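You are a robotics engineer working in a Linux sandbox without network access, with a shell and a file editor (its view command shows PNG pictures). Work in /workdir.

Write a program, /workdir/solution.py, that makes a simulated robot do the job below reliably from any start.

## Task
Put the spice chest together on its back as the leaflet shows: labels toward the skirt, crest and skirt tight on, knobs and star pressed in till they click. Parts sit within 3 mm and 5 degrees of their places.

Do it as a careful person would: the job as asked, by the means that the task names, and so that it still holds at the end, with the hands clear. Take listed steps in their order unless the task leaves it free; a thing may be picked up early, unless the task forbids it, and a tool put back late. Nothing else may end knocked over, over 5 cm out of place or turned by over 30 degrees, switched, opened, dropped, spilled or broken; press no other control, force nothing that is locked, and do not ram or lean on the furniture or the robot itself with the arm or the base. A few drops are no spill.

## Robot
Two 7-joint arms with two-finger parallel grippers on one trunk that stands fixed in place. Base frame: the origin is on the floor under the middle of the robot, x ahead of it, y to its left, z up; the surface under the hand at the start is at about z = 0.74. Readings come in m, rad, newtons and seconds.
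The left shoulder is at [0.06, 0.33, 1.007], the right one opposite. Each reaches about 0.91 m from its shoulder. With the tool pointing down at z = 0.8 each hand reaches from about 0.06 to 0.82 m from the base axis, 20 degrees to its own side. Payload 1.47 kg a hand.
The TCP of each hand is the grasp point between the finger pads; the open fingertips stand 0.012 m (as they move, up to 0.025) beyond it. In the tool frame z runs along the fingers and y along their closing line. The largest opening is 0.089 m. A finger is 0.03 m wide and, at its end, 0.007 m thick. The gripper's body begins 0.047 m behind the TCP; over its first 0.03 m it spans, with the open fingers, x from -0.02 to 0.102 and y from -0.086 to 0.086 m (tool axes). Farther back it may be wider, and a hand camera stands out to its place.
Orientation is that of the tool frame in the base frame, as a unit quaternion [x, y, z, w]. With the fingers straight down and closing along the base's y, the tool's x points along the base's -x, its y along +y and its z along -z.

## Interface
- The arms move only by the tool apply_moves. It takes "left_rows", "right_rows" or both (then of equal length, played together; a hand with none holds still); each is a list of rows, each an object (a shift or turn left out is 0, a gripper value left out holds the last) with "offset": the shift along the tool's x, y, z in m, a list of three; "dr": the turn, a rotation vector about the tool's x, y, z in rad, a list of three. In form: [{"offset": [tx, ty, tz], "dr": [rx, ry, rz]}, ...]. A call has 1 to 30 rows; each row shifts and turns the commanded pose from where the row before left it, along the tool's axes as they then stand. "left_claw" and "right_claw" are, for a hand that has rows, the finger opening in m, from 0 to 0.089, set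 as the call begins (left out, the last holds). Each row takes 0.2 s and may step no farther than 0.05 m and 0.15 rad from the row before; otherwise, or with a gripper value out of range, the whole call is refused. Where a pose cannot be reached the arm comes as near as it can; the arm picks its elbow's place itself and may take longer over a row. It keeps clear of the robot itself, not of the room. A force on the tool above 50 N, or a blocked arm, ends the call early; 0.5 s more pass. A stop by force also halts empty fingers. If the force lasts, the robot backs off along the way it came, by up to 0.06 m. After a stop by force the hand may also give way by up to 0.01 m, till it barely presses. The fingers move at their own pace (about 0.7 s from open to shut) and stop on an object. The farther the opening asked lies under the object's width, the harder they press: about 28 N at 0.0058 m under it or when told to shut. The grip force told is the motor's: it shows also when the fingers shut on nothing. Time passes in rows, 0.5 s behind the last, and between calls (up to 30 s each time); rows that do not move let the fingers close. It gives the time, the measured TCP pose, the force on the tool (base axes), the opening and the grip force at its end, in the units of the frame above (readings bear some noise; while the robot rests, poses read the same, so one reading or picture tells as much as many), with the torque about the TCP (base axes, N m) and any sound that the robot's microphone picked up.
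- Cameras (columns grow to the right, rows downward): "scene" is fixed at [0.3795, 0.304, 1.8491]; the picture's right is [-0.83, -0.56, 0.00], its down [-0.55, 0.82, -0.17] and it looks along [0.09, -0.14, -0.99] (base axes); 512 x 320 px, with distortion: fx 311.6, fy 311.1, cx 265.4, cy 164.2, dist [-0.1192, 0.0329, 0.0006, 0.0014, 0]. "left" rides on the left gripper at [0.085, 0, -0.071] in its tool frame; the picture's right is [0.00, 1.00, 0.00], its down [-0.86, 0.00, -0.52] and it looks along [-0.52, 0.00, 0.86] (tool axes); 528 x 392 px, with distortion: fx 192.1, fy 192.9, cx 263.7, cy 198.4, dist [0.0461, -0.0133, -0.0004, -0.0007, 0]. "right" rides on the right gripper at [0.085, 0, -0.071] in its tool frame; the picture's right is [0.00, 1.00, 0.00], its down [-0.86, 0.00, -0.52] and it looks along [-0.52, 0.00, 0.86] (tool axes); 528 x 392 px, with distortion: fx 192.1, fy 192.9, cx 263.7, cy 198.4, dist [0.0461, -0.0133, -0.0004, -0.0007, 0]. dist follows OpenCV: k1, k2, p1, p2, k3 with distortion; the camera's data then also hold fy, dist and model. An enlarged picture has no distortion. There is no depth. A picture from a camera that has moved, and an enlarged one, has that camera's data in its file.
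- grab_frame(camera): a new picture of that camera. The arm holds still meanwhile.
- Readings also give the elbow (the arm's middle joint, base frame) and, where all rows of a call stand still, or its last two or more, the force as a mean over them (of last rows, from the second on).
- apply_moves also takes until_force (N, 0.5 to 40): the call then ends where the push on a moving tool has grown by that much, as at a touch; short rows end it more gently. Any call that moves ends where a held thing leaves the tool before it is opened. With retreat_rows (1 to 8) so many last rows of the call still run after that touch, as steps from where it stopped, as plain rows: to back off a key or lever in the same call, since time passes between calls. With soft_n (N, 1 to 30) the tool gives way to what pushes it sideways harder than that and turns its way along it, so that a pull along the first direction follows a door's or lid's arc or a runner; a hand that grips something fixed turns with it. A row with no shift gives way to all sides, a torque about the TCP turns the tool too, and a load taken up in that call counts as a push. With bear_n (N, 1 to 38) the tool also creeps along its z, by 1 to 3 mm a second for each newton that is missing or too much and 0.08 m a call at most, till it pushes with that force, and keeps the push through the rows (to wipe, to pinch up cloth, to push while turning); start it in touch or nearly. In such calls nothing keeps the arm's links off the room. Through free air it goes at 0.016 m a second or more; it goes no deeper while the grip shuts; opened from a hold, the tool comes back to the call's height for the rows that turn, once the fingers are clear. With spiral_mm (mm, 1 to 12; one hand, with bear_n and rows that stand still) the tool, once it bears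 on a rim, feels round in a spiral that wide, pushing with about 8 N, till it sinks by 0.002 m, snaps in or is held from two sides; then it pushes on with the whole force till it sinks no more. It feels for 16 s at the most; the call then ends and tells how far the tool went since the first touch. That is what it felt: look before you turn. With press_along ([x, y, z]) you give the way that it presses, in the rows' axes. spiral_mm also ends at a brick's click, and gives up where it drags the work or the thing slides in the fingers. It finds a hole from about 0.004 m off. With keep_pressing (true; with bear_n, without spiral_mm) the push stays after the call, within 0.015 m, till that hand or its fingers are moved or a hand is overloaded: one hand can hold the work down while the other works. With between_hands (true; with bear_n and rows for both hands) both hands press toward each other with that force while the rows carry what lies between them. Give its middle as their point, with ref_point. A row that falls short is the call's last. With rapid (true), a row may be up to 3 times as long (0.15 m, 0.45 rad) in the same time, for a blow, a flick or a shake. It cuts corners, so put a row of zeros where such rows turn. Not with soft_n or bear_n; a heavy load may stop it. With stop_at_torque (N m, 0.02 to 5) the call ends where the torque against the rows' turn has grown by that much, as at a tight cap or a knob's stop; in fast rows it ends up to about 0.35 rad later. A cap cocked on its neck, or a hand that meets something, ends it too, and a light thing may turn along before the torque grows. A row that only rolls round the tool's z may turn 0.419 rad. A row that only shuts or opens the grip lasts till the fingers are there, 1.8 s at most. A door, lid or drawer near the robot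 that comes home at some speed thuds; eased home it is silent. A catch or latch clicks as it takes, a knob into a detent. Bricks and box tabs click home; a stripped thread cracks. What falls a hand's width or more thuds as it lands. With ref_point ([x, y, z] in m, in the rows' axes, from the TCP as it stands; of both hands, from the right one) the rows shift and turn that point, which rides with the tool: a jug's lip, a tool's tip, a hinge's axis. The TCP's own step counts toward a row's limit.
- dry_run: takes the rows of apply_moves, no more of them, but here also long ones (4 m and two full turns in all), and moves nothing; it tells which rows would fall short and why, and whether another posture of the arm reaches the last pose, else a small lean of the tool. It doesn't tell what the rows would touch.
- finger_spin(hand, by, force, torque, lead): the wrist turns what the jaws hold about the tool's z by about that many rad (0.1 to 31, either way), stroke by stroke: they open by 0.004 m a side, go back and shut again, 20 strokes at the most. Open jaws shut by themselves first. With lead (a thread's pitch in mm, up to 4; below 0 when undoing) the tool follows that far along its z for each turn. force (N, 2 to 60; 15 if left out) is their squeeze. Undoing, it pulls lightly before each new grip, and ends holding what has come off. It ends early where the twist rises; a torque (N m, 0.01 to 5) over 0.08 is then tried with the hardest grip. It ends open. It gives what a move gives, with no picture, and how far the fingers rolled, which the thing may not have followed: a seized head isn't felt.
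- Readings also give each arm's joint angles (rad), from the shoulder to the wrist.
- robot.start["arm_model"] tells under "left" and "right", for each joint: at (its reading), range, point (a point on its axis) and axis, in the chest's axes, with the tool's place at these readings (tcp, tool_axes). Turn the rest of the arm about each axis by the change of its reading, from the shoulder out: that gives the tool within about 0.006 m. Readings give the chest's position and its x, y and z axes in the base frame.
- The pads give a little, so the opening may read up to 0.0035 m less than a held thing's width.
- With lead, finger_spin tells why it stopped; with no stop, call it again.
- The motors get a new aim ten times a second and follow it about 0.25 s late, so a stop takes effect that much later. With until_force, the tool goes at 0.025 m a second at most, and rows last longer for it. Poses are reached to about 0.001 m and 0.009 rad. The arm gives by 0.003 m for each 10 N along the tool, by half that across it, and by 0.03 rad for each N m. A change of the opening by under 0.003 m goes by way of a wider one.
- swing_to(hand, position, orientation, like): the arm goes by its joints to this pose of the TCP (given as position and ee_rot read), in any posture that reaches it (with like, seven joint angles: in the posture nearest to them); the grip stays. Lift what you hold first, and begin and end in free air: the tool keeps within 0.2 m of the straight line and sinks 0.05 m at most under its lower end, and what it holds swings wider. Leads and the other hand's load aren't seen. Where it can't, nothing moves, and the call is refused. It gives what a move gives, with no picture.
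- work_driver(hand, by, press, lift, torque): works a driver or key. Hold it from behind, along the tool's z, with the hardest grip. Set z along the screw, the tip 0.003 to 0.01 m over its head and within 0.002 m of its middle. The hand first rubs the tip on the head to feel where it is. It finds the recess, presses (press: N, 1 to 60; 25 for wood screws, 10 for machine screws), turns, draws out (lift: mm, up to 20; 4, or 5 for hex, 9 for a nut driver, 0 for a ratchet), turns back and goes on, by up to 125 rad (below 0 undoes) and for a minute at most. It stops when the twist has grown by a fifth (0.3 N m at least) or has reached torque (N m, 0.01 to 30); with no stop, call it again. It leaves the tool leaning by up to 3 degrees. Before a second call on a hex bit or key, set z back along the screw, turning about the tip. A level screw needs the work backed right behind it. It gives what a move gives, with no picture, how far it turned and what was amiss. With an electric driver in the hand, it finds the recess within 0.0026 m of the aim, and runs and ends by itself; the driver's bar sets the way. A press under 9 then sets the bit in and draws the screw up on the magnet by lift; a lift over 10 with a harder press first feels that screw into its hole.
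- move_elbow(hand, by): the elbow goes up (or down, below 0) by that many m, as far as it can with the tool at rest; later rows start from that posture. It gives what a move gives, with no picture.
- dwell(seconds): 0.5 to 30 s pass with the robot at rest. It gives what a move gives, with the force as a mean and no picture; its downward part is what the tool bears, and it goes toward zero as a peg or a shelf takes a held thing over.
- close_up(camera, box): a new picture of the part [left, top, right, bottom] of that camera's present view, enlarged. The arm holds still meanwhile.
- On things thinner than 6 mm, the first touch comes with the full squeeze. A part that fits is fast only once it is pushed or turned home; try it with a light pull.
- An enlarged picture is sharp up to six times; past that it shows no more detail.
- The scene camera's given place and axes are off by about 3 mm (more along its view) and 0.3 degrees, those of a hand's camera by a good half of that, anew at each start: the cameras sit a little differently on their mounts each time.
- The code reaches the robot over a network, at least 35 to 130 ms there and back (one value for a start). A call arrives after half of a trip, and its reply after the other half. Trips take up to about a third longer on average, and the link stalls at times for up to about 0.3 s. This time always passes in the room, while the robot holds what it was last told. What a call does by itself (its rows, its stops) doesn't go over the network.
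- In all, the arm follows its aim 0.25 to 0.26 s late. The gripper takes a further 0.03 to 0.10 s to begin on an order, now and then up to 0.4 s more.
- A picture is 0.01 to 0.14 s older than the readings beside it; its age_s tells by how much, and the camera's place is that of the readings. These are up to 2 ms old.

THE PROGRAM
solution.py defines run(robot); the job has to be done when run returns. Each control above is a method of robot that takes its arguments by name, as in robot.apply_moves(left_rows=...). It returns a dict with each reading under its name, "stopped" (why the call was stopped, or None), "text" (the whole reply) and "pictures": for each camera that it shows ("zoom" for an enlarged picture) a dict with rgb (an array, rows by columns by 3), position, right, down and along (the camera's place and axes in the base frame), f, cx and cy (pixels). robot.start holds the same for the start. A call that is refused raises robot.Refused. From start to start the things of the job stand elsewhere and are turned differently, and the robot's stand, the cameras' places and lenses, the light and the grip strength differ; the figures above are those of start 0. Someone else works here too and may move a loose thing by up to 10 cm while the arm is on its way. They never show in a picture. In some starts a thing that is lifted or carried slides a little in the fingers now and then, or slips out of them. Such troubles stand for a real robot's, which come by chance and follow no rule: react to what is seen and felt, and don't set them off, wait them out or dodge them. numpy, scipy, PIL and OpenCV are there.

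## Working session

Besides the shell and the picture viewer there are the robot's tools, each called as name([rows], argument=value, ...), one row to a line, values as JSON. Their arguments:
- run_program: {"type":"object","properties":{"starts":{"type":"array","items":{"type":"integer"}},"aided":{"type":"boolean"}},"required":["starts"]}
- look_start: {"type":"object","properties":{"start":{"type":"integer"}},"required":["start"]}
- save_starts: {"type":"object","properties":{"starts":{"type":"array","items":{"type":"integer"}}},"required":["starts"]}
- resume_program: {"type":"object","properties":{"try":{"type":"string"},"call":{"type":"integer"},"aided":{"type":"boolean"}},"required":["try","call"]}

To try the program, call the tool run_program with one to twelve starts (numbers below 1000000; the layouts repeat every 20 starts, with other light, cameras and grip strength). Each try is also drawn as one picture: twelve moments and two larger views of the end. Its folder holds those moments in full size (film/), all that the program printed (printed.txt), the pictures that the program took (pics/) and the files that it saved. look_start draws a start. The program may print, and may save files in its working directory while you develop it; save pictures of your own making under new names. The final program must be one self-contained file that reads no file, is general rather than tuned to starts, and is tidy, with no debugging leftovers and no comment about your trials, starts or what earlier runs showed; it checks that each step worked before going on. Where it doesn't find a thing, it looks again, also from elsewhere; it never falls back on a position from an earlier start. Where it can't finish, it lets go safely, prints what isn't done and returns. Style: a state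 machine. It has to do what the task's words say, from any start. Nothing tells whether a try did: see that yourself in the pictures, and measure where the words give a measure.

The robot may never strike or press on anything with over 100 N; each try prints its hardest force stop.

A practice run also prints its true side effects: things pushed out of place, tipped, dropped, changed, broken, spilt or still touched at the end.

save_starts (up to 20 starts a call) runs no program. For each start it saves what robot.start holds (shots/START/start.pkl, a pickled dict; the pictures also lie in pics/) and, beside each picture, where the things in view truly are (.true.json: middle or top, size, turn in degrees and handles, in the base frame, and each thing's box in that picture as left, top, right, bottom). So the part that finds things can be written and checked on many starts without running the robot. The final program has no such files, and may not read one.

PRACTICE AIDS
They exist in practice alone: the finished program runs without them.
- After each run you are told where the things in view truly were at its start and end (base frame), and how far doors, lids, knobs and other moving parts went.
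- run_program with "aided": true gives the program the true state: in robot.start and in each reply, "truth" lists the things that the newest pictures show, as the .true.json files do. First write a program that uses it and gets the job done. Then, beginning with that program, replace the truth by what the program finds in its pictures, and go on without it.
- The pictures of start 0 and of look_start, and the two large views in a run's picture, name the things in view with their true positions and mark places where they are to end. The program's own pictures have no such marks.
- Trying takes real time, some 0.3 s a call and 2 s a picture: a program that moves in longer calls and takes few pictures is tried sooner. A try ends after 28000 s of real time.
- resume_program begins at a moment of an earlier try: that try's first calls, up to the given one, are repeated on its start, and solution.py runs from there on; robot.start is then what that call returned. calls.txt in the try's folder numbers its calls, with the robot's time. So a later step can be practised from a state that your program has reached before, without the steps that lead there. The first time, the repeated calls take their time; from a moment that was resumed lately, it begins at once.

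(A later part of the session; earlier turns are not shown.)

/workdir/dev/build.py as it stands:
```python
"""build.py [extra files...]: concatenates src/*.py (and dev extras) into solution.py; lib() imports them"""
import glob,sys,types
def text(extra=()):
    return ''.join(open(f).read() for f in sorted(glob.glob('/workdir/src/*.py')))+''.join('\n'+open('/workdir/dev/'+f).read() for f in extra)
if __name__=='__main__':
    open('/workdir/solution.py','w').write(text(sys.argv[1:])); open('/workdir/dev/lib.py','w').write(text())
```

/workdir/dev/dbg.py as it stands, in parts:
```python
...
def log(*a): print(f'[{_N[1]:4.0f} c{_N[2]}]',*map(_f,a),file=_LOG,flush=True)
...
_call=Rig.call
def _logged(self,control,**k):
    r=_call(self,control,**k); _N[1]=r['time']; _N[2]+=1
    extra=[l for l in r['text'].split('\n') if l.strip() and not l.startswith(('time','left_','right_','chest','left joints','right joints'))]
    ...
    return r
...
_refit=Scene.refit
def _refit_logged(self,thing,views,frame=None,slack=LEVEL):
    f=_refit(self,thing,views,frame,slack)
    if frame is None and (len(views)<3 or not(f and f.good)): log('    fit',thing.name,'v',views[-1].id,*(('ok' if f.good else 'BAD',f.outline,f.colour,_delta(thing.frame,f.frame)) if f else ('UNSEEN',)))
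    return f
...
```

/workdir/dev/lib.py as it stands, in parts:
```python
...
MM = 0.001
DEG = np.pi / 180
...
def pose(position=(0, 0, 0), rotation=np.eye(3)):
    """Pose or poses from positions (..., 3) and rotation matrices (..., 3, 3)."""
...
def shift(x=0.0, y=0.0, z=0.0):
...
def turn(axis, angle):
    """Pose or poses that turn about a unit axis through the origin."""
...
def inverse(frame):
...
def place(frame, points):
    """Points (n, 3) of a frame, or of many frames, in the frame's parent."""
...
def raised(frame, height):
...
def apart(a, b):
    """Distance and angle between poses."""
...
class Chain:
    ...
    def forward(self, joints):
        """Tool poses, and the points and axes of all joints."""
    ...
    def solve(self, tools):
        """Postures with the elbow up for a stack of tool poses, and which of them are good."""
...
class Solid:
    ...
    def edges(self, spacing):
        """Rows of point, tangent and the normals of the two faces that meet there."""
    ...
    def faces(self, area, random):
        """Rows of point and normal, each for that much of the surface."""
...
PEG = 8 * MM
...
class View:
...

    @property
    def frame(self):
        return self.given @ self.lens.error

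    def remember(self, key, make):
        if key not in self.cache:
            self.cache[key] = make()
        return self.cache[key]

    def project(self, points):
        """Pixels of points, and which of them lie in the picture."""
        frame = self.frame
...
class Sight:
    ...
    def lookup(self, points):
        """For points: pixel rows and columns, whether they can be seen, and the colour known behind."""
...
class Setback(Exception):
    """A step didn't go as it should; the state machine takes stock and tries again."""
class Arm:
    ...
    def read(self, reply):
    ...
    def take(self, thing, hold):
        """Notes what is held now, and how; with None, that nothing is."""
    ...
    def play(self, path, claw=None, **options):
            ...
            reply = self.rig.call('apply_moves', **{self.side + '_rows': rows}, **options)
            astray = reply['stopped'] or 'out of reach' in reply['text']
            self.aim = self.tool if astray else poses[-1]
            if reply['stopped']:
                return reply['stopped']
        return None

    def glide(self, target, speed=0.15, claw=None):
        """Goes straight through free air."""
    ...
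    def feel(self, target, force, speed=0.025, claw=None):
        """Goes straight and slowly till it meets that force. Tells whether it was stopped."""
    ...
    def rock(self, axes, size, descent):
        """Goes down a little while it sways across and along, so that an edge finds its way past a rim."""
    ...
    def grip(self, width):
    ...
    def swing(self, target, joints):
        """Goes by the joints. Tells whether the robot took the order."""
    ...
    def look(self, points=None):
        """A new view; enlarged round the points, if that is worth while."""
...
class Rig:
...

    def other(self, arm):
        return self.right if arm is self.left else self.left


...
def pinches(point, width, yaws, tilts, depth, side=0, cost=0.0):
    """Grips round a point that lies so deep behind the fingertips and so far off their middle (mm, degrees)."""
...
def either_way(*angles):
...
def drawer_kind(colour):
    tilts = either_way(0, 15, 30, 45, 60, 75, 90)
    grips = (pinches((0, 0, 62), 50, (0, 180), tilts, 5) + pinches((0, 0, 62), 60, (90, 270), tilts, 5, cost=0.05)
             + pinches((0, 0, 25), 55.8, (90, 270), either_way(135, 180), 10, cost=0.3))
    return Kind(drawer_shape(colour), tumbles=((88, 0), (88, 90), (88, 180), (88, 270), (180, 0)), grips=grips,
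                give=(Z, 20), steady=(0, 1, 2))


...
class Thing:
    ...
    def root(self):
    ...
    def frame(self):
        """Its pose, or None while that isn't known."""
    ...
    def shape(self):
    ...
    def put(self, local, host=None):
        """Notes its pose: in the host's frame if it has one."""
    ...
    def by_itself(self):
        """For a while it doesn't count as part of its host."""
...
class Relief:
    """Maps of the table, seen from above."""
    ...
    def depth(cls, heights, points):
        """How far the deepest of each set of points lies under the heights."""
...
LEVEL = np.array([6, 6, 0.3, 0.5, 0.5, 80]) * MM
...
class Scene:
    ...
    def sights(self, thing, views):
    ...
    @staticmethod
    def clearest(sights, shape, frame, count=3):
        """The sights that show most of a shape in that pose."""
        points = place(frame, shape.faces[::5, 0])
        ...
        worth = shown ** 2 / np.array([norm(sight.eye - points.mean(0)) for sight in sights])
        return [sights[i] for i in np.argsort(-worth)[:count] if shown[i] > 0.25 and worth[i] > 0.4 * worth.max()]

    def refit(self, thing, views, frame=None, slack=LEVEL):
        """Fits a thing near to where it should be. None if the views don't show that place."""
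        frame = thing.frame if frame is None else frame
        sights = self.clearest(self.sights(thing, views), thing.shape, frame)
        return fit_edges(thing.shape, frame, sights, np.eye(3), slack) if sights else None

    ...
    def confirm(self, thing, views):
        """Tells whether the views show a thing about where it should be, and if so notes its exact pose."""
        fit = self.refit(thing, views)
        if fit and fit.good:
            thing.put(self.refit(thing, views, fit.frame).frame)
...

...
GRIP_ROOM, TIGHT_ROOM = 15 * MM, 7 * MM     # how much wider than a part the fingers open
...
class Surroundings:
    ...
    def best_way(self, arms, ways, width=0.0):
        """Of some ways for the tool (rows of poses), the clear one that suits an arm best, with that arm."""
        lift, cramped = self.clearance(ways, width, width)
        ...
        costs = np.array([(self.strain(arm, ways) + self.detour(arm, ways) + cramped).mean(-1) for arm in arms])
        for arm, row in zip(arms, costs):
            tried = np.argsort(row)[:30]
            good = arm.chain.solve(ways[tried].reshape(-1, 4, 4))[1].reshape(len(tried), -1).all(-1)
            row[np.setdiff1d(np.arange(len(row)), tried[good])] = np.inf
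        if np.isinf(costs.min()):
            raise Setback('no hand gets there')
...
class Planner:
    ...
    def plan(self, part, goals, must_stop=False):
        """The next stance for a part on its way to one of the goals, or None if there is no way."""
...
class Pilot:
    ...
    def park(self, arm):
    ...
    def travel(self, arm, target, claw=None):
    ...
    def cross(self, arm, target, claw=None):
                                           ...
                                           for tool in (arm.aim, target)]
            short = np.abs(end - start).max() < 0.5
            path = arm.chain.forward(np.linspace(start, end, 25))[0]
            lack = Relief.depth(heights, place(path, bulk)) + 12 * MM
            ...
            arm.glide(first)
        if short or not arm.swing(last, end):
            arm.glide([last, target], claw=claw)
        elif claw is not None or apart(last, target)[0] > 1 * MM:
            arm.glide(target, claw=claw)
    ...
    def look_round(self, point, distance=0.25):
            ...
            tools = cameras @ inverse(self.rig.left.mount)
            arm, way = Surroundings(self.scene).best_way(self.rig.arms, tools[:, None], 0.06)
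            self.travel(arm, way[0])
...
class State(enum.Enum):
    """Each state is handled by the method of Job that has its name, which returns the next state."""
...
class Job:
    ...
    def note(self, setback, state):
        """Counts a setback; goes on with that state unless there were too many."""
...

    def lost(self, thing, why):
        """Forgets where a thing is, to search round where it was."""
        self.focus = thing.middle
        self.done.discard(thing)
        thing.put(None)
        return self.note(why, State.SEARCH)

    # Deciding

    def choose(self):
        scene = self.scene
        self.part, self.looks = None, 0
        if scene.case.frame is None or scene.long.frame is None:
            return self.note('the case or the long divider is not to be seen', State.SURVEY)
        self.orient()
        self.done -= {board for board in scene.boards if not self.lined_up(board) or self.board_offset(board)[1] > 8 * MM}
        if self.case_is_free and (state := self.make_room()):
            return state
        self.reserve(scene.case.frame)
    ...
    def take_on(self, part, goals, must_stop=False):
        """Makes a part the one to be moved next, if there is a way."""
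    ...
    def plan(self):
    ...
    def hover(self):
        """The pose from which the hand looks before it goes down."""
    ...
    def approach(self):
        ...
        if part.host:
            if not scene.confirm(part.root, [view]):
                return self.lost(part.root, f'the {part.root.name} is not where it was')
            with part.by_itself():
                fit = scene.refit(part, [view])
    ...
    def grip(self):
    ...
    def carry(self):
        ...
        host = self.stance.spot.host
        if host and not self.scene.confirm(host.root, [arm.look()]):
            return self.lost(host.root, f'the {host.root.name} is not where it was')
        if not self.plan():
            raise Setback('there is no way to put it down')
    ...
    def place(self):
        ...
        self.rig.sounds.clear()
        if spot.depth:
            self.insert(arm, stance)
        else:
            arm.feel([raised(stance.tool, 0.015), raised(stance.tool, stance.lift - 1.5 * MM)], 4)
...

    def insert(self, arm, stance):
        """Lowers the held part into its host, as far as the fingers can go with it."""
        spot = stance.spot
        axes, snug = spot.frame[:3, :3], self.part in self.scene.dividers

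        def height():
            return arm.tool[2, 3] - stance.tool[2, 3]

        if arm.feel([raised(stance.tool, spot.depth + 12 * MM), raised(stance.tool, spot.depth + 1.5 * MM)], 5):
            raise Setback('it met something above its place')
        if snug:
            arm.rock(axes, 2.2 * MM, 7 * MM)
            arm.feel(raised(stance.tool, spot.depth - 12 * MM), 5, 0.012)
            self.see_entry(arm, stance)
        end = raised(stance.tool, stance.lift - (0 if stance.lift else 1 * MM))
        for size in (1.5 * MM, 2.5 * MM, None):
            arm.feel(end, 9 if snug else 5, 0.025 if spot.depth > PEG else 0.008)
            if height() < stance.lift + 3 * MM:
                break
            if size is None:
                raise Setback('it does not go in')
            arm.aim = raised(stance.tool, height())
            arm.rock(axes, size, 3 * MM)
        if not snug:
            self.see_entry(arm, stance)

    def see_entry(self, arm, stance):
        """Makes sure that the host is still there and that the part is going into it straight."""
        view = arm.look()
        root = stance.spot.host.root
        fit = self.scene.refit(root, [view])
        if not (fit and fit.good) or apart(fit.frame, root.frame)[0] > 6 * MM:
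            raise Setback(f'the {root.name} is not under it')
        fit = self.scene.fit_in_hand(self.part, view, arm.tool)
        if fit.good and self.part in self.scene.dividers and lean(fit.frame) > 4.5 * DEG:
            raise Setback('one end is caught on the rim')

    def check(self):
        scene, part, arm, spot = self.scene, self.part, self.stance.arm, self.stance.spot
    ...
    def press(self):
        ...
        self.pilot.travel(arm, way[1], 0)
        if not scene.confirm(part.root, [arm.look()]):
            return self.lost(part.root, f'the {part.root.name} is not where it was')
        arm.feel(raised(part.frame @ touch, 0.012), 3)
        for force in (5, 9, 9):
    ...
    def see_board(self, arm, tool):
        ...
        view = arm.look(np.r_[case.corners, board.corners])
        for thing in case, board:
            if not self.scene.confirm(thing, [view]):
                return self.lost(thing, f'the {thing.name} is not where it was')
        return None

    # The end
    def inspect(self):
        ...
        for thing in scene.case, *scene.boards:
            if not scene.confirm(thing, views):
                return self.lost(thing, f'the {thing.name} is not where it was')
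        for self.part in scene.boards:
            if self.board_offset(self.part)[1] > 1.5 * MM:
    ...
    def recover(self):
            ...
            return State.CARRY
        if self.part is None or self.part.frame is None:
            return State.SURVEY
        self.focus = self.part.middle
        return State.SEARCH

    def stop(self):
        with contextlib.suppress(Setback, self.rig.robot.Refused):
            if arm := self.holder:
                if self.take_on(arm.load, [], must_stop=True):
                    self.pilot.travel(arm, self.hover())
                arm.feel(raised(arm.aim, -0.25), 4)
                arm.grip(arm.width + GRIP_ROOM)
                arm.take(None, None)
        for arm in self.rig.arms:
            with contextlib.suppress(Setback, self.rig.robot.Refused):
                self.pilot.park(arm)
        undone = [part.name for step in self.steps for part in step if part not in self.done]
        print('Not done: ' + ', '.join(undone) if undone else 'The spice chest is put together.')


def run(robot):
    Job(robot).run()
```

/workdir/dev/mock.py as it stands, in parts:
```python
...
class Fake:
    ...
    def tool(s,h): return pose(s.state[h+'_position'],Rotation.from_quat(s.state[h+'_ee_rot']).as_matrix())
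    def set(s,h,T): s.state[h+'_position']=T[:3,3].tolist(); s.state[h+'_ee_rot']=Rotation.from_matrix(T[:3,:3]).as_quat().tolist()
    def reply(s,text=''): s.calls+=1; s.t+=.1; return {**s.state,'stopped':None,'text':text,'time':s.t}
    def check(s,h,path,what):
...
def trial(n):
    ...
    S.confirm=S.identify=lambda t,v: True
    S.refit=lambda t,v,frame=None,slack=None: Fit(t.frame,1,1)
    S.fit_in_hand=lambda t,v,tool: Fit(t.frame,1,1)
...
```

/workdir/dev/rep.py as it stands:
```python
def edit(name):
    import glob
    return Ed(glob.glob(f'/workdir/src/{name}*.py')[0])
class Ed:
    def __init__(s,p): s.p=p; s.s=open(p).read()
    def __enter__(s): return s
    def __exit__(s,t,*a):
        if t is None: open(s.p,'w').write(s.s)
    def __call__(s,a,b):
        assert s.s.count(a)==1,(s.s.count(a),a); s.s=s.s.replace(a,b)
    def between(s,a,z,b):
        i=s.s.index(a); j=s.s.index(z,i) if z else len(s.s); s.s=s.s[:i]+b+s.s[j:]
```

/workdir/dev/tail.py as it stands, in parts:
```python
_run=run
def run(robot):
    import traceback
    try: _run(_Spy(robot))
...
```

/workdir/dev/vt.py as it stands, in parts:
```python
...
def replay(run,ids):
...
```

View /tmp/a.png

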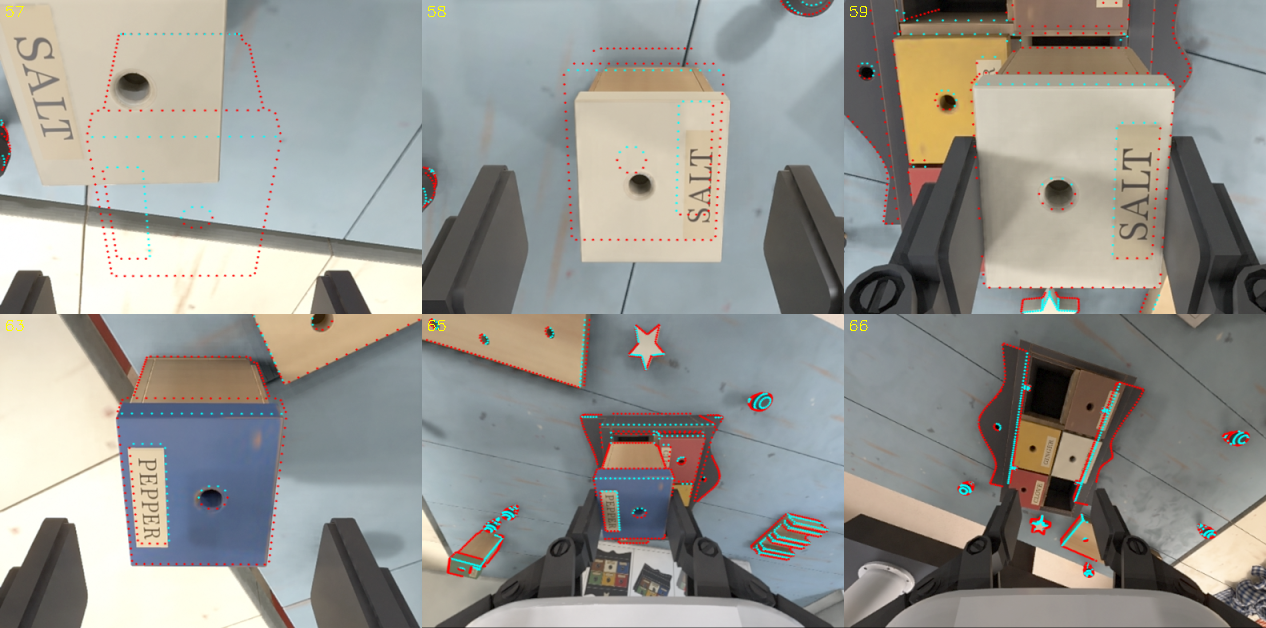

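```bash
cd /workdir; sed -n '225,268p;333,345p' runs/016_start9/log.txt | cut -c1-200; tail -5 runs/016_start9/calls.txt | cut -c1-200
```

```text
[ 384 c236]     hand yellow drawer v 70 ok 0.80 0.75 (-1.0 0.1 -0.1 -0.1 0.9 0.1) lean 0.73
[ 386 c239]     fit case v 71 ok 0.72 0.52 (0.1 -0.1 0.1 0.0 -0.0 0.1)
[ 386 c239]     fit yellow drawer v 71 ok 0.87 0.80 (0.2 -0.2 1.0 -0.3 -0.2 0.2)
[ 386 c239] APPROACH cream drawer
[ 390 c242]     fit cream drawer v 72 ok 0.88 0.93 (-0.4 -0.0 -0.0 -0.0 -0.0 0.2)
[ 390 c242] GRIP cream drawer l tool (670.9 -134.1 817.4 -50.8 30.0) lift 0.00 open 65.00 cost 0.45 table 
[ 394 c243]     . apply l 10   F (0.3 0.6 0.7) T (-0.4 -0.3 -0.1) w 64.20 off (-0.5 0.9 0.3)
[ 395 c244]     . apply l 1   F (0.1 0.0 0.3) T (0.0 -0.3 0.1) w 49.90 off (-0.6 1.0 0.5)
[ 396 c245] CARRY cream drawer
[ 399 c246]     . swing l 0 stopped (left hand): the held thing left the tool; the commanded pose   F (1.0 0.0 -0.5) T (-0.3 0.1 0.0) w 0.00 off (-0.2 1.8 84.2)
[ 399 c246] SETBACK cream drawer : the left arm was stopped: stopped (left hand): the held thing left the tool; the commanded pose is now the measured one
[ 399 c246] RECOVER cream drawer
[ 400 c247] SETBACK cream drawer : it has slipped out of the fingers
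[ 400 c247] SEARCH cream drawer
[ 406 c252]     fit case v 74 ok 0.74 0.73 (-0.5 -0.2 -0.2 -0.0 0.0 -0.1)
[ 406 c252]     fit crest v 74 ok 0.86 0.74 (0.4 -0.8 0.0 0.0 0.0 0.1)
[ 406 c252]     fit skirt v 74 ok 0.84 0.93 (0.2 0.4 -0.0 -0.0 -0.0 0.1)
[ 406 c252]     fit star v 74 ok 0.76 0.82 (-0.2 0.2 -0.0 -0.0 0.0 0.7)
[ 406 c252]     fit knob v 74 ok 0.84 0.91 (-1.1 -0.6 -0.0 0.0 -0.0 -0.1)
[ 406 c252]     found cream drawer (638.4 95.9 763.0 0.9 88.0)
[ 406 c252] APPROACH cream drawer
[ 414 c256]     fit cream drawer v 75 ok 0.80 0.72 (0.1 0.0 0.4 -0.0 -0.2 -0.0)
[ 414 c256]     now cream drawer (638.5 95.6 763.2 -179.3 88.0)
[ 414 c256] APPROACH cream drawer
[ 422 c260]     fit cream drawer v 76 ok 0.93 0.82 (-0.2 -0.1 -0.3 -0.0 0.0 -0.0)
[ 422 c260] GRIP cream drawer r tool (639.5 23.1 777.0 90.6 43.0) lift 0.00 open 75.00 cost 1.18 table 
[ 427 c261]     . apply r 13   F (0.9 -0.1 0.0) T (-0.3 -0.1 0.0) w 74.60 off (0.7 1.1 0.4)
[ 428 c262]     . apply r 1   F (0.5 0.1 0.1) T (0.0 -0.1 0.2) w 60.10 off (0.2 0.8 0.2)
[ 429 c263] CARRY cream drawer
[ 437 c265]     . apply r 28  ['right hand out of reach, approached as far as the arm can: row 23 (row 23: joint 7 at its end (1 is at the sho'] F (-0.1 0.6 -0.6) T (-0.2 -0.1 -0.3) w 60.10 off (5.9 -
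[ 437 c266]     hand cream drawer v 77 ok 0.87 0.71 (-0.3 -0.1 -0.8 -0.1 0.1 -0.1) lean 22.93
[ 437 c267]     fit case v 78 ok 0.70 0.58 (0.2 1.2 -0.2 -0.0 -0.0 -0.3)
[ 437 c267] CARRY cream drawer
[ 440 c268]     . apply r 6  ['right hand out of reach, approached as far as the arm can: row 1 (row 1: joint 7 at its end (1 is at the shoul'] F (-0.2 0.3 -0.8) T (0.0 0.2 0.1) w 60.10 off (5.7 -34.9
[ 440 c269]     hand cream drawer v 79 ok 0.87 0.75 (-0.0 -0.1 -0.1 -0.1 -0.0 0.0) lean 22.65
[ 440 c270]     fit case v 80 ok 0.71 0.63 (-0.1 0.1 -0.1 -0.0 -0.0 0.0)
[ 440 c270] CARRY cream drawer
[ 442 c271]     . apply r 6  ['right hand out of reach, approached as far as the arm can: row 1 (row 1: joint 7 at its end (1 is at the shoul'] F (-0.5 -0.7 -0.1) T (-0.1 0.3 0.2) w 60.10 off (5.6 -35
[ 442 c272]     hand cream drawer v 81 ok 0.87 0.70 (-0.0 -0.0 -0.0 0.0 -0.0 0.0) lean 22.64
[ 442 c273]     fit case v 82 ok 0.72 0.63 (-0.0 0.1 -0.0 -0.0 -0.0 -0.0)
[ 442 c273] SETBACK cream drawer : the plan keeps changing
[ 442 c273] CARRY cream drawer
[ 444 c274]     . apply r 6  ['right hand out of reach, approached as far as the arm can: row 1 (row 1: joint 7 at its end (1 is at the shoul'] F (-0.1 -0.3 -0.1) T (0.2 0.1 -0.1) w 60.10 off (5.7 -35
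[ 444 c275]     hand cream drawer v 83 ok 0.87 0.70 (-0.0 -0.0 0.0 0.0 -0.0 0.0) lean 22.63
[ 473 c321] SETBACK cream drawer : the plan keeps changing
[ 473 c321] STOP cream drawer
[ 475 c322]     . apply r 8  ['right hand out of reach, approached as far as the arm can: row 1 (row 1: joint 7 at its end (1 is at the shoul'] F (0.5 0.4 -0.9) T (-0.4 -0.1 -0.3) w 60.10 off (-61.0 1
[ 476 c323]     . apply r 30  ['right hand out of reach, approached as far as the arm can: row 3 (row 3: joint 7 at its end (1 is at the shoul'] F (0.2 -0.4 -1.1) T (0.1 -0.1 0.1) w 60.10 off (-61.2 1
[ 482 c324] cpu 72.25 wall 708.47
320 473.1 s close_up
321 473.4 s grab_frame
322 475.2 s apply_moves
323 476.4 s apply_moves
324 482.0 s swing_to
```

```bash
cd /workdir/dev; cat > /tmp/e.py <<'EOF'
from rep import edit
with edit('50') as r:
    r('''            astray = reply['stopped'] or 'out of reach' in reply['text']
            self.aim = self.tool if astray else poses[-1]
            if reply['stopped']:
                return reply['stopped']
''','''            self.aim = self.tool if reply['stopped'] or 'out of reach' in reply['text'] else poses[-1]
            distance, angle = apart(self.aim, poses[-1])
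            if reply['stopped'] or distance > 5 * MM or angle > 0.04:
                return reply['stopped'] or 'out of reach'
''')
with edit('70') as r:
    r('''            short = np.abs(end - start).max() < 0.5
''','')
    r('''        if short or not arm.swing(last, end):
            arm.glide([last, target], claw=claw)
''','''        if np.abs(end - arm.joints).max() < 0.5:
            arm.glide([last, target], claw=claw)
        elif not arm.swing(last, end):
            arm.glide([*arm.chain.forward(np.linspace(arm.joints, end, 16)[1:])[0], target], claw=claw)
''')
with edit('60') as r:
    r('''    def clearest(sights, shape, frame, count=3):
        """The sights that show most of a shape in that pose."""''','''    def clearest(sights, shape, frame, least=0.25):
        """The sights, three at most, that show most of a shape in that pose, and at least that share of it."""''')
    r('''[:count] if shown[i] > 0.25 and''','''[:3] if shown[i] > least and''')
    r('''    def refit(self, thing, views, frame=None, slack=LEVEL):''','''    def refit(self, thing, views, frame=None, slack=LEVEL, least=0.06):''')
    r('''self.clearest(self.sights(thing, views), thing.shape, frame)
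''','''self.clearest(self.sights(thing, views), thing.shape, frame, least)
''')
    r('''                fit = self.refit(thing, views)
                if fit:''','''                fit = self.refit(thing, views, least=0.25)
                if fit:''')
with edit('55') as r:
    r('''    grips = (pinches((0, 0, 62), 50, (0, 180), tilts, 5) + pinches((0, 0, 62), 60, (90, 270), tilts, 5, cost=0.05)
             + pinches((0, 0, 25), 55.8, (90, 270), either_way(135, 180), 10, cost=0.3))
''','''    grips = pinches((0, 0, 25), 55.8, (90, 270), either_way(135, 180), 10, cost=0.45)
    for width, yaws, cost in (50, (0, 180), 0), (60, (90, 270), 0.05):
        grips += pinches((0, 0, 62), width, yaws, either_way(0, 15, 30), 12, cost=cost)
        grips += pinches((0, 0, 62), width, yaws, either_way(0, 15, 30, 45, 60, 75, 90), 5, cost=cost + 0.15)
''')
    r('''    tilts = either_way(0, 15, 30, 45, 60, 75, 90)
''','')
with edit('80') as r:
    r('''    def lost(self, thing, why):
        """Forgets where a thing is, to search round where it was."""
        self.focus = thing.middle
        self.done.discard(thing)
        thing.put(None)
        return self.note(why, State.SEARCH)
''','''    def lost(self, thing, why):
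        """Forgets where a thing is, to search round where it was."""
        self.focus = thing.middle
        self.done.discard(thing)
        thing.put(None)
        return self.note(why, State.SEARCH)

    def misses(self, thing, views):
        """Notes the exact pose of a thing; boards that are on go with the case. Returns a state if it isn't there."""
        before = thing.frame
        if not self.scene.confirm(thing, views):
            self.focus = thing.middle
            return self.note(f'the {thing.name} is not where it was', State.SEARCH)
        for board in self.scene.boards if thing is self.scene.case else []:
            if board in self.done:
                board.put(thing.frame @ inverse(before) @ board.frame)
        return None
''')
    r('''            if not scene.confirm(part.root, [view]):
                return self.lost(part.root, f'the {part.root.name} is not where it was')
            with part.by_itself():''','''            if state := self.misses(part.root, [view]):
                return state
            with part.by_itself():''')
    r('''        if host and not self.scene.confirm(host.root, [arm.look()]):
            return self.lost(host.root, f'the {host.root.name} is not where it was')
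''','''        if host and (state := self.misses(host.root, [arm.look()])):
            return state
''')
    r('''        if not scene.confirm(part.root, [view]):
            return self.lost(part.root, f'the {part.root.name} is not where it was')
        proud =''','''        if state := self.misses(part.root, [view]):
            return state
        proud =''')
    r('''        if not scene.confirm(part.root, [arm.look()]):
            return self.lost(part.root, f'the {part.root.name} is not where it was')
''','''        if state := self.misses(part.root, [arm.look()]):
            return state
''')
    r('''        for thing in case, board:
            if not self.scene.confirm(thing, [view]):
                return self.lost(thing, f'the {thing.name} is not where it was')
        return None
''','''        return self.misses(case, [view]) or self.misses(board, [view])
''')
    r('''            if not scene.confirm(thing, views):
                return self.lost(thing, f'the {thing.name} is not where it was')
''','''            if state := self.misses(thing, views):
                return state
''')
    r.between('''    def stop(self):''','''        undone =''','''    def stop(self):
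        def trying():
            return contextlib.suppress(Setback, self.rig.robot.Refused)

        if arm := self.holder:
            with trying():
                if self.take_on(arm.load, [], must_stop=True):
                    self.pilot.travel(arm, self.hover())
            with trying():
                arm.feel(raised(arm.aim, -0.3), 4)
            with trying():
                arm.grip(arm.width + GRIP_ROOM)
            arm.take(None, None)
        for arm in self.rig.arms:
            with trying():
                self.pilot.park(arm)
''')
EOF
python /tmp/e.py; python - <<'EOF'
s=open('/workdir/dev/dbg.py').read()
s=s.replace("def _refit_logged(self,thing,views,frame=None,slack=LEVEL):\n    f=_refit(self,thing,views,frame,slack)","def _refit_logged(self,thing,views,frame=None,**k):\n    f=_refit(self,thing,views,frame,**k)")
s=s.replace("    r=_call(self,control,**k); _N[1]","    try: r=_call(self,control,**k)\n    except self.robot.Refused as e: log('    REFUSED',control,str(e)[:200]); raise\n    _N[1]")
open('/workdir/dev/dbg.py','w').write(s)
s=open('/workdir/dev/mock.py').read()
s=s.replace("S.refit=lambda t,v,frame=None,slack=None:","S.refit=lambda t,v,frame=None,**k:")
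s=s.replace("def set(s,h,T): ","def set(s,h,T): s.state[h+'_joint angles']=getattr(s.job.rig,h).chain.solve(T[None])[0][0].tolist(); ")
open('/workdir/dev/mock.py','w').write(s)
EOF
cd ..; python dev/build.py; cd dev; cat > /tmp/t.py <<'EOF'
import sys; sys.path.insert(0,'/workdir/dev')
from vt import *
for i in (65,80,95):
    S,(v,)=replay('016_start14',[i])
    if S.case.frame is None: continue
    s=S.sights(S.case,[v])[0]; print('shown',s.lookup(place(S.case.frame,S.case.shape.faces[::5,0]))[2].mean())
    T=[t for t in v.truth if 'case' in t['name']]
    print(T and (T[0]['centre'],T[0]['yaw']),show(S.case.frame))
    for d in ([0,0,0],[2,0,0],[0,2,0],[-2,-2,1],[3,3,-2],[8,0,0],[0,8,0],[20,0,0],[0,20,0],[53,0,0],[0,53,0],[63,0,0]):
        f=S.refit(S.case,[v],S.case.frame@shift(d[0]*MM,d[1]*MM)@turn(Z,d[2]*DEG))
        print(i,d,f and (f.good,round(f.outline,2),round(f.colour,2),show(f.frame)))
EOF
OMP_NUM_THREADS=1 python /tmp/t.py
```

```text
shown 0.1746031746031746
([0.59, 0.136, 0.771], 15.0) [588.4, 135.3, 739.9, 15.4, 0.0]
65 [0, 0, 0] None
65 [2, 0, 0] None
65 [0, 2, 0] None
65 [-2, -2, 1] None
65 [3, 3, -2] None
65 [8, 0, 0] None
65 [0, 8, 0] None
65 [20, 0, 0] None
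65 [0, 20, 0] (np.False_, np.float64(0.4), np.float64(0.18), [585.8, 153.2, 739.9, 15.5, 0.0])
65 [53, 0, 0] None
65 [0, 53, 0] (np.False_, np.float64(0.27), np.float64(-0.64), [575.5, 186.8, 739.9, 16.3, 0.0])
65 [63, 0, 0] None
shown 0.19047619047619047
([0.59, 0.136, 0.771], 15.0) [590.4, 135.8, 740.3, 15.4, 0.0]
80 [0, 0, 0] None
80 [2, 0, 0] None
80 [0, 2, 0] None
80 [-2, -2, 1] None
80 [3, 3, -2] None
80 [8, 0, 0] None
80 [0, 8, 0] (np.False_, np.float64(0.44), np.float64(0.49), [588.7, 143.7, 740.3, 15.5, 0.0])
80 [20, 0, 0] None
80 [0, 20, 0] (np.False_, np.float64(0.36), np.float64(0.12), [585.7, 154.1, 740.3, 15.4, 0.0])
80 [53, 0, 0] None
80 [0, 53, 0] (np.False_, np.float64(0.28), np.float64(-0.64), [576.0, 185.9, 740.3, 15.6, 0.0])
80 [63, 0, 0] None
shown 0.19047619047619047
([0.59, 0.136, 0.771], 15.0) [590.3, 135.9, 740.3, 15.3, 0.0]
95 [0, 0, 0] None
95 [2, 0, 0] None
95 [0, 2, 0] None
95 [-2, -2, 1] None
95 [3, 3, -2] None
95 [8, 0, 0] None
95 [0, 8, 0] (np.False_, np.float64(0.42), np.float64(0.5), [588.7, 144.0, 740.3, 15.4, 0.0])
95 [20, 0, 0] None
95 [0, 20, 0] (np.False_, np.float64(0.33), np.float64(0.1), [585.7, 154.4, 740.3, 15.1, 0.0])
95 [53, 0, 0] None
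95 [0, 53, 0] (np.False_, np.float64(0.26), np.float64(-0.62), [576.1, 186.3, 740.3, 15.7, 0.0])
95 [63, 0, 0] NoneTraceback (most recent call last):
  File "/tmp/e.py", line 1, in <module>
    from rep import edit
ModuleNotFoundError: No module named 'rep'
```

```bash
cd /workdir/dev; export PYTHONPATH=/workdir/dev; python /tmp/e.py;  cd ..; python dev/build.py; cd dev; sed -i 's/print(i,d,f and.*/print(i,d,f and (int(f.good),float(round(f.outline,2)),float(round(f.colour,2)),show(f.frame)))/; s/for i in (65,80,95)/for i in (65,80)/' /tmp/t.py; OMP_NUM_THREADS=1 python /tmp/t.py
```

```text
Traceback (most recent call last):
  File "/tmp/t.py", line 2, in <module>
    from vt import *
  File "/workdir/dev/vt.py", line 1, in <module>
    from lib import *
  File "/workdir/dev/lib.py", line 16, in <module>
    import cv2
ModuleNotFoundError: No module named 'cv2'
```

```bash
cd /workdir/dev; echo $PYTHONPATH; OMP_NUM_THREADS=1 python /tmp/t.py
```

```text
shown 0.1746031746031746
([0.59, 0.136, 0.771], 15.0) [588.4, 135.3, 739.9, 15.4, 0.0]
65 [0, 0, 0] (1, 0.66, 0.83, [590.6, 136.8, 739.8, 15.0, 0.0])
65 [2, 0, 0] (1, 0.66, 0.82, [590.7, 136.8, 739.8, 15.0, 0.0])
65 [0, 2, 0] (1, 0.67, 0.82, [590.6, 136.9, 739.8, 15.1, 0.0])
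65 [-2, -2, 1] (1, 0.62, 0.81, [590.0, 136.8, 739.8, 15.2, 0.0])
65 [3, 3, -2] (1, 0.67, 0.82, [590.7, 136.8, 739.8, 15.0, 0.0])
65 [8, 0, 0] (0, 0.45, 0.48, [595.6, 137.9, 739.9, 14.8, 0.0])
65 [0, 8, 0] (0, 0.49, 0.63, [588.5, 144.3, 739.9, 15.8, 0.0])
65 [20, 0, 0] (0, 0.43, -0.14, [608.7, 141.6, 739.9, 15.0, 0.0])
65 [0, 20, 0] (0, 0.4, 0.18, [585.8, 153.2, 739.9, 15.5, 0.0])
65 [53, 0, 0] (0, 0.27, -0.53, [637.9, 149.6, 739.9, 15.0, 0.0])
65 [0, 53, 0] (0, 0.27, -0.64, [575.5, 186.8, 739.9, 16.3, 0.0])
65 [63, 0, 0] None
shown 0.19047619047619047
([0.59, 0.136, 0.771], 15.0) [590.4, 135.8, 740.3, 15.4, 0.0]
80 [0, 0, 0] (1, 0.66, 0.71, [590.8, 136.4, 740.2, 15.0, 0.0])
80 [2, 0, 0] (1, 0.65, 0.71, [590.8, 136.4, 740.2, 15.0, 0.0])
80 [0, 2, 0] (1, 0.66, 0.71, [590.8, 136.4, 740.2, 15.0, 0.0])
80 [-2, -2, 1] (1, 0.64, 0.7, [590.7, 136.4, 740.3, 15.3, 0.0])
80 [3, 3, -2] (1, 0.64, 0.74, [590.9, 136.4, 740.2, 14.9, 0.0])
80 [8, 0, 0] (0, 0.45, 0.61, [596.4, 138.2, 740.3, 15.3, 0.0])
80 [0, 8, 0] (0, 0.44, 0.49, [588.7, 143.7, 740.3, 15.5, 0.0])
80 [20, 0, 0] (0, 0.46, -0.08, [608.3, 141.4, 740.3, 15.4, 0.0])
80 [0, 20, 0] (0, 0.36, 0.12, [585.7, 154.1, 740.3, 15.4, 0.0])
80 [53, 0, 0] (0, 0.27, -0.56, [642.0, 150.5, 740.3, 15.5, 0.0])
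80 [0, 53, 0] (0, 0.28, -0.64, [576.0, 185.9, 740.3, 15.6, 0.0])
80 [63, 0, 0] (0, 0.29, -0.47, [651.3, 153.0, 740.3, 15.4, 0.0])
```

```bash
cd /workdir/dev; cat > /tmp/e.py <<'EOF'
import sys; sys.path.insert(0,'/workdir/dev')
from rep import edit
with edit('50') as r:
    r('''    def other(self, arm):
''','''    @property
    def holder(self):
        return next((arm for arm in self.arms if arm.load), None)

    @property
    def lookers(self):
        """The arms that may go and look: a hand that holds something is not sent aside for the other."""
        return [self.holder] if self.holder else self.arms

    def other(self, arm):
''')
with edit('65') as r:
    r('''        for arm, row in zip(arms, costs):
            tried''','''        for arm, row in zip(arms, costs):
            if arm.load:
                load = place(ways @ inverse(arm.hold.tool), arm.load.shape.edges[:, 0])
                row[Relief.depth(np.maximum(self.near, self.unknown), load).max(-1) > -20 * MM] = np.inf
            tried''')
    r('''        """Of some ways''','''        """Of some ways''')
with edit('70') as r:
    r('''best_way(self.rig.arms, tools[:, None], 0.06)''','''best_way(self.rig.lookers, tools[:, None], 0.06)''')
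with edit('80') as r:
    r('''    @property
    def holder(self):
        return next((arm for arm in self.rig.arms if arm.load), None)

''','')
    r.s=r.s.replace('self.holder','self.rig.holder')
    r('''        for arm in self.rig.arms:
            own =''','''        for arm in self.rig.lookers:
            own =''')
    r.between('''    def insert(self, arm, stance):''','''    def check(self):''','''    def insert(self, arm, stance):
        """Lowers the held part into its host, as far as the fingers can go with it."""
        spot, snug, racking = stance.spot, self.part in self.scene.dividers, stance.spot.host is self.scene.rack

        def lower(heights, force, speed=0.025):
            """Goes down to these heights over the spot, or till it meets that force; tells the height reached."""
            if arm.feel(raised(stance.tool, np.array(heights)), force, speed):
                arm.aim = raised(stance.tool, arm.tool[2, 3] - stance.tool[2, 3])
            return arm.tool[2, 3] - stance.tool[2, 3]

        leeway = 9 * MM if snug else 3 * MM
        if lower([spot.depth + 12 * MM, spot.depth + 1.5 * MM], 5) > spot.depth + leeway + 2 * MM and not racking:
            raise Setback('it met something above its place')
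        if snug and not racking:
            arm.rock(spot.frame[:3, :3], 2.2 * MM, 7 * MM)
            lower([spot.depth - 12 * MM], 5, 0.012)
            if abs(arm.torque @ arm.tool[:3, 1]) > 0.14:
                raise Setback('one end is caught on the rim')
            self.see_host(arm)
        force, speed = 12 if racking else 9 if snug else 5, 0.025 if spot.depth > PEG else 0.008
        for size in (1.5 * MM, 2.5 * MM, 2.5 * MM, None):
            if lower([stance.lift or -1 * MM], force, speed) < stance.lift + leeway:
                break
            if size is None:
                raise Setback('it does not go in')
            arm.rock(spot.frame[:3, :3], size, 3 * MM)
        if not snug:
            self.see_host(arm)

    def see_host(self, arm):
        """Makes sure that the host is still under the hand."""
        root = self.stance.spot.host.root
        fit = self.scene.refit(root, [arm.look()])
        if not (fit and fit.good) or apart(fit.frame, root.frame)[0] > 6 * MM:
            raise Setback(f'the {root.name} is not under it')

''')
    r('''        if spot.depth:
            self.insert(arm, stance)
        else:''','''        self.must_stop = True       # should it not go in, it is put down and gripped anew
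        if spot.depth:
            self.insert(arm, stance)
        else:''')
    r('''        if self.rig.holder:
            return State.CARRY
        if self.part is None or self.part.frame is None:
            return State.SURVEY
''','''        if self.part is None or self.part.frame is None:
            return State.SURVEY
''')
EOF
python /tmp/e.py; cd ..; python dev/build.py; cd dev; (python -u mock.py 3,9 > /tmp/m1.txt 2>&1 &) ; python -u mock.py 14,0 > /tmp/m2.txt 2>&1; sleep 20; cat /tmp/m1.txt /tmp/m2.txt
```

```text
The spice chest is put together.
3 time 683 calls 310 pics 126 cpu {'SURVEY': 3, 'CHOOSE': 9, 'APPROACH': 10, 'GRIP': 4, 'CARRY': 11, 'PLACE': 5, 'PUSH': 4, 'PRESS': 7}
   case:l long:l short:l^22 short:l^22 skirt:l crest:l green:l^7 blue:l^8 <15>red:r15^23 cream:r^8 <30>yellow:r30^26 brown:r^20 star:l knob:r <15>knob:r15 knob:r <15>knob:r15 <15>knob:r15 <15>knob:r15
The spice chest is put together.
9 time 678 calls 310 pics 129 cpu {'SURVEY': 2, 'CHOOSE': 7, 'APPROACH': 10, 'GRIP': 4, 'CARRY': 11, 'PLACE': 5, 'PUSH': 4, 'PRESS': 8}
   case:l <15>long:l15 short:l^22 short:l^22 crest:l skirt:l blue:l^7 <30>brown:l30^14 <15>red:l15^11 yellow:l^8 <30>cream:l30^26 <30>green*:r30 green:l^20 star:l knob:l knob:l <15>knob:l15 <15>knob:l15 <45>knob:r45 knob:l
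The spice chest is put together.
14 time 720 calls 326 pics 129 cpu {'SURVEY': 2, 'CHOOSE': 8, 'APPROACH': 10, 'GRIP': 4, 'CARRY': 11, 'PLACE': 5, 'PUSH': 5, 'PRESS': 7}
   case:l long:l short:l^22 short:l^22 crest:l skirt:l <30>red:l30^14 brown:l^8 <15>yellow:l15^11 <15>cream:r15^23 blue:r^19 <30>green*:r30 green:l^20 star:l knob:l <15>knob:r15 knob:l <15>knob:r15 <15>knob:r15^2 knob:l
The spice chest is put together.
0 time 692 calls 318 pics 129 cpu {'SURVEY': 2, 'CHOOSE': 12, 'APPROACH': 14, 'GRIP': 4, 'CARRY': 17, 'PLACE': 5, 'PUSH': 4, 'PRESS': 7}
   case:l long:l short:l^23 short:l^23 crest:l skirt:l red:l^7 <15>blue:l15^23 <15/0.4>cream:l15^23 brown:r^7 <15>yellow:r15^23 <45>green:r45^22 star:l knob:l knob:l knob:l knob:l knob:l <2>knob*:r63 <57>knob:l15^2
```

```bash
cd /workdir/dev; cat > /tmp/e.py <<'EOF'
import sys; sys.path.insert(0,'/workdir/dev')
from rep import edit
with edit('80') as r:
    r('''        arm = self.rig.holder
        if not self.plan():
            raise Setback('there is no way to put it down')
''','''        arm = self.rig.holder
        if not self.plan():
            self.must_stop = not self.must_stop
            raise Setback('there is no way to put it down')
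''')
EOF
python /tmp/e.py; cd ..; python dev/build.py dbg.py tail.py
```

```text
(no output)
```

run_program(starts=[3,9,14,0], aided=true)

```text
start 3: the program ran to its end; ended at 673 s after 399 calls; force stops 0; side effects: none; picture: runs/017_start3/film.png
truly, at the start (base frame, m): black spice chest case middle [0.607, 0.179, 0.771], turned 41.0 degrees; long slotted divider middle [0.704, 0.435, 0.776], turned -90.0 degrees; short slotted divider middle [0.616, 0.435, 0.776], turned -90.0 degrees; short slotted divider middle [0.66, 0.435, 0.776], turned -90.0 degrees; red spice drawer middle [0.723, -0.139, 0.774], turned -148.0 degrees; yellow spice drawer middle [0.82, -0.151, 0.774], turned -147.0 degrees; green spice drawer middle [0.6, -0.01, 0.774], turned 15.0 degrees; blue spice drawer middle [0.507, -0.095, 0.774], turned -90.0 degrees; cream spice drawer middle [0.621, -0.235, 0.774], turned 144.0 degrees; brown spice drawer middle [0.501, -0.307, 0.774], turned 177.0 degrees; arched crest board middle [0.47, 0.455, 0.748], turned -108.0 degrees; scalloped skirt board middle [0.37, 0.147, 0.748], turned -108.0 degrees; wooden drawer knob middle [0.699, -0.064, 0.754], turned 77.0 degrees; wooden drawer knob middle [0.404, -0.283, 0.754], turned -28.0 degrees; wooden drawer knob middle [0.388, -0.204, 0.754], turned 75.0 degrees; wooden drawer knob middle [0.515, 0.018, 0.754], turned -37.0 degrees
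truly, at the end (base frame, m): black spice chest case middle [0.511, 0.152, 0.771], turned 91.0 degrees; long slotted divider middle [0.512, 0.152, 0.774], turned -89.0 degrees; short slotted divider middle [0.511, 0.184, 0.774], turned 1.0 degrees; short slotted divider middle [0.512, 0.12, 0.774], turned -179.0 degrees; red spice drawer middle [0.537, 0.216, 0.78], turned -90.0 degrees; yellow spice drawer middle [0.538, 0.153, 0.78], turned -89.0 degrees; green spice drawer middle [0.539, 0.089, 0.78], turned -90.0 degrees; blue spice drawer middle [0.484, 0.215, 0.78], turned -89.0 degrees; cream spice drawer middle [0.485, 0.152, 0.78], turned -90.0 degrees; brown spice drawer middle [0.486, 0.088, 0.78], turned -90.0 degrees; arched crest board middle [0.6, 0.153, 0.748], turned -89.0 degrees; scalloped skirt board middle [0.43, 0.152, 0.748], turned 90.0 degrees; wooden drawer knob middle [0.699, -0.064, 0.754], turned 77.0 degrees; wooden drawer knob middle [0.404, -0.283, 0.754], turned -28.0 degrees; wooden drawer knob middle [0.388, -0.204, 0.754], turned 75.0 degrees; wooden drawer knob middle [0.515, 0.018, 0.754], turned -37.0 degrees
Not done: yellow drawer, blue drawer, star, knob, knob, knob, knob, knob, knob

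start 9: the program ran to its end; ended at 736 s after 452 calls; force stops 0; side effects: none; picture: runs/017_start9/film.png
truly, at the start (base frame, m): black spice chest case middle [0.617, 0.203, 0.771], turned -110.0 degrees; long slotted divider middle [0.754, 0.485, 0.776], turned -90.0 degrees; short slotted divider middle [0.666, 0.485, 0.776], turned -90.0 degrees; short slotted divider middle [0.71, 0.485, 0.776], turned -90.0 degrees; red spice drawer middle [0.678, -0.039, 0.774], turned -101.0 degrees; yellow spice drawer middle [0.575, -0.117, 0.774], turned -140.0 degrees; green spice drawer middle [0.819, -0.159, 0.774], turned -171.0 degrees; blue spice drawer middle [0.594, 0.011, 0.774], turned -93.0 degrees; cream spice drawer middle [0.677, -0.141, 0.774], turned -51.0 degrees; brown spice drawer middle [0.785, 0.057, 0.774], turned 84.0 degrees; arched crest board middle [0.551, 0.464, 0.748], turned -67.0 degrees; scalloped skirt board middle [0.426, 0.491, 0.748], turned -86.0 degrees; wooden drawer knob middle [0.509, 0.029, 0.754], turned 131.0 degrees; wooden drawer knob middle [0.825, -0.019, 0.754], turned -148.0 degrees; wooden drawer knob middle [0.478, 0.125, 0.754], turned 81.0 degrees; wooden drawer knob middle [0.737, -0.012, 0.754], turned -101.0 degrees
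truly, at the end (base frame, m): black spice chest case middle [0.606, 0.261, 0.771], turned -179.0 degrees; long slotted divider middle [0.606, 0.262, 0.774], turned -179.0 degrees; short slotted divider middle [0.638, 0.262, 0.774], turned -89.0 degrees; short slotted divider middle [0.574, 0.261, 0.774], turned -89.0 degrees; red spice drawer middle [0.543, 0.288, 0.78], turned 1.0 degrees; yellow spice drawer middle [0.605, 0.289, 0.78], turned 1.0 degrees; green spice drawer middle [0.669, 0.289, 0.78], turned 1.0 degrees; blue spice drawer middle [0.544, 0.235, 0.78], turned 1.0 degrees; cream spice drawer middle [0.607, 0.234, 0.78], turned 1.0 degrees; brown spice drawer middle [0.67, 0.236, 0.78], turned 1.0 degrees; arched crest board middle [0.605, 0.35, 0.748], turned 1.0 degrees; scalloped skirt board middle [0.607, 0.183, 0.748], turned -179.0 degrees; wooden drawer knob middle [0.607, 0.238, 0.821], turned 131.0 degrees; wooden drawer knob middle [0.605, 0.293, 0.821], turned -112.0 degrees; wooden drawer knob middle [0.544, 0.239, 0.821], turned 74.0 degrees; wooden drawer knob middle [0.543, 0.292, 0.821], turned -52.0 degrees
The spice chest is put together.

start 14: the program ran to its end; ended at 1401 s after 722 calls; force stops 0; side effects: none; picture: runs/017_start14/film.png
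truly, at the start (base frame, m): black spice chest case middle [0.602, 0.191, 0.771], turned 97.0 degrees; long slotted divider middle [0.704, 0.485, 0.776], turned -90.0 degrees; short slotted divider middle [0.616, 0.485, 0.776], turned -90.0 degrees; short slotted divider middle [0.66, 0.485, 0.776], turned -90.0 degrees; red spice drawer middle [0.744, -0.022, 0.774], turned -178.0 degrees; yellow spice drawer middle [0.579, -0.165, 0.774], turned 1.0 degrees; green spice drawer middle [0.858, -0.165, 0.774], turned 162.0 degrees; blue spice drawer middle [0.484, -0.251, 0.774], turned -28.0 degrees; cream spice drawer middle [0.662, -0.196, 0.774], turned -79.0 degrees; brown spice drawer middle [0.551, -0.086, 0.774], turned -177.0 degrees; arched crest board middle [0.528, 0.46, 0.748], turned 106.0 degrees; scalloped skirt board middle [0.419, 0.499, 0.748], turned 88.0 degrees; wooden drawer knob middle [0.36, -0.089, 0.754], turned -54.0 degrees; wooden drawer knob middle [0.437, 0.234, 0.754], turned -31.0 degrees; wooden drawer knob middle [0.375, -0.241, 0.754], turned 149.0 degrees; wooden drawer knob middle [0.586, -0.223, 0.754], turned -121.0 degrees
truly, at the end (base frame, m): black spice chest case middle [0.588, 0.137, 0.771], turned 15.0 degrees; long slotted divider middle [0.588, 0.137, 0.774], turned -165.0 degrees; short slotted divider middle [0.558, 0.129, 0.774], turned -75.0 degrees; red spice drawer middle [0.52, 0.147, 0.78], turned 15.0 degrees; yellow spice drawer middle [0.581, 0.163, 0.78], turned 15.0 degrees; green spice drawer middle [0.642, 0.179, 0.78], turned 15.0 degrees; blue spice drawer middle [0.393, 0.065, 0.764], turned 137.0 degrees; cream spice drawer middle [0.595, 0.112, 0.78], turned 15.0 degrees; brown spice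 drawer middle [0.655, 0.127, 0.78], turned 15.0 degrees; arched crest board middle [0.565, 0.223, 0.748], turned 15.0 degrees; scalloped skirt board middle [0.609, 0.059, 0.748], turned -164.0 degrees; wooden drawer knob middle [0.549, 0.085, 0.76], turned 93.0 degrees; wooden drawer knob middle [0.519, 0.151, 0.821], turned -44.0 degrees; wooden drawer knob middle [0.52, 0.078, 0.76], turned -79.0 degrees; wooden drawer knob middle [0.594, 0.115, 0.821], turned 81.0 degrees; pegged cream star middle [0.561, 0.229, 0.758], turned 87.0 degrees
Not done: knob, knob, knob, knob

start 0: the program ran to its end; ended at 772 s after 370 calls; force stops 0; side effects: spice knob on the floor; picture: runs/017_start0/film.png
truly, at the start (base frame, m): black spice chest case middle [0.523, 0.215, 0.771], turned 22.0 degrees; long slotted divider middle [0.704, 0.485, 0.776], turned -90.0 degrees; short slotted divider middle [0.616, 0.485, 0.776], turned -90.0 degrees; short slotted divider middle [0.66, 0.485, 0.776], turned -90.0 degrees; red spice drawer middle [0.624, 0.024, 0.774], turned 3.0 degrees; yellow spice drawer middle [0.672, -0.124, 0.774], turned -142.0 degrees; green spice drawer middle [0.855, -0.059, 0.774], turned -87.0 degrees; blue spice drawer middle [0.738, 0.112, 0.774], turned 154.0 degrees; cream spice drawer middle [0.743, 0.022, 0.774], turned 71.0 degrees; brown spice drawer middle [0.57, -0.132, 0.774], turned 101.0 degrees; arched crest board middle [0.518, 0.461, 0.748], turned -79.0 degrees; scalloped skirt board middle [0.405, 0.467, 0.748], turned 95.0 degrees; wooden drawer knob middle [0.52, -0.181, 0.754], turned -78.0 degrees; wooden drawer knob middle [0.366, 0.005, 0.754], turned -115.0 degrees; wooden drawer knob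 middle [0.62, -0.047, 0.754], turned 170.0 degrees; wooden drawer knob middle [0.43, 0.08, 0.754], turned 111.0 degrees
truly, at the end (base frame, m): black spice chest case middle [0.498, 0.214, 0.771], turned 91.0 degrees; long slotted divider middle [0.498, 0.214, 0.774], turned -89.0 degrees; short slotted divider middle [0.497, 0.245, 0.774], turned -179.0 degrees; short slotted divider middle [0.498, 0.182, 0.774], turned 1.0 degrees; red spice drawer middle [0.524, 0.277, 0.78], turned -89.0 degrees; yellow spice drawer middle [0.525, 0.214, 0.78], turned -89.0 degrees; green spice drawer middle [0.525, 0.151, 0.78], turned -90.0 degrees; blue spice drawer middle [0.471, 0.277, 0.78], turned -89.0 degrees; cream spice drawer middle [0.471, 0.213, 0.78], turned -89.0 degrees; brown spice drawer middle [0.472, 0.15, 0.78], turned -89.0 degrees; arched crest board middle [0.44, -0.022, 0.77], turned -167.0 degrees; scalloped skirt board middle [0.418, 0.213, 0.748], turned 91.0 degrees; wooden drawer knob middle [0.52, -0.181, 0.754], turned -78.0 degrees; wooden drawer knob middle [0.62, -0.047, 0.754], turned 170.0 degrees; wooden drawer knob middle [0.43, 0.08, 0.754], turned 111.0 degrees; wooden drawer knob middle [0.468, 0.04, 0.754], turned 3.0 degrees
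Not done: star, knob, knob, knob, knob, knob, knob
```

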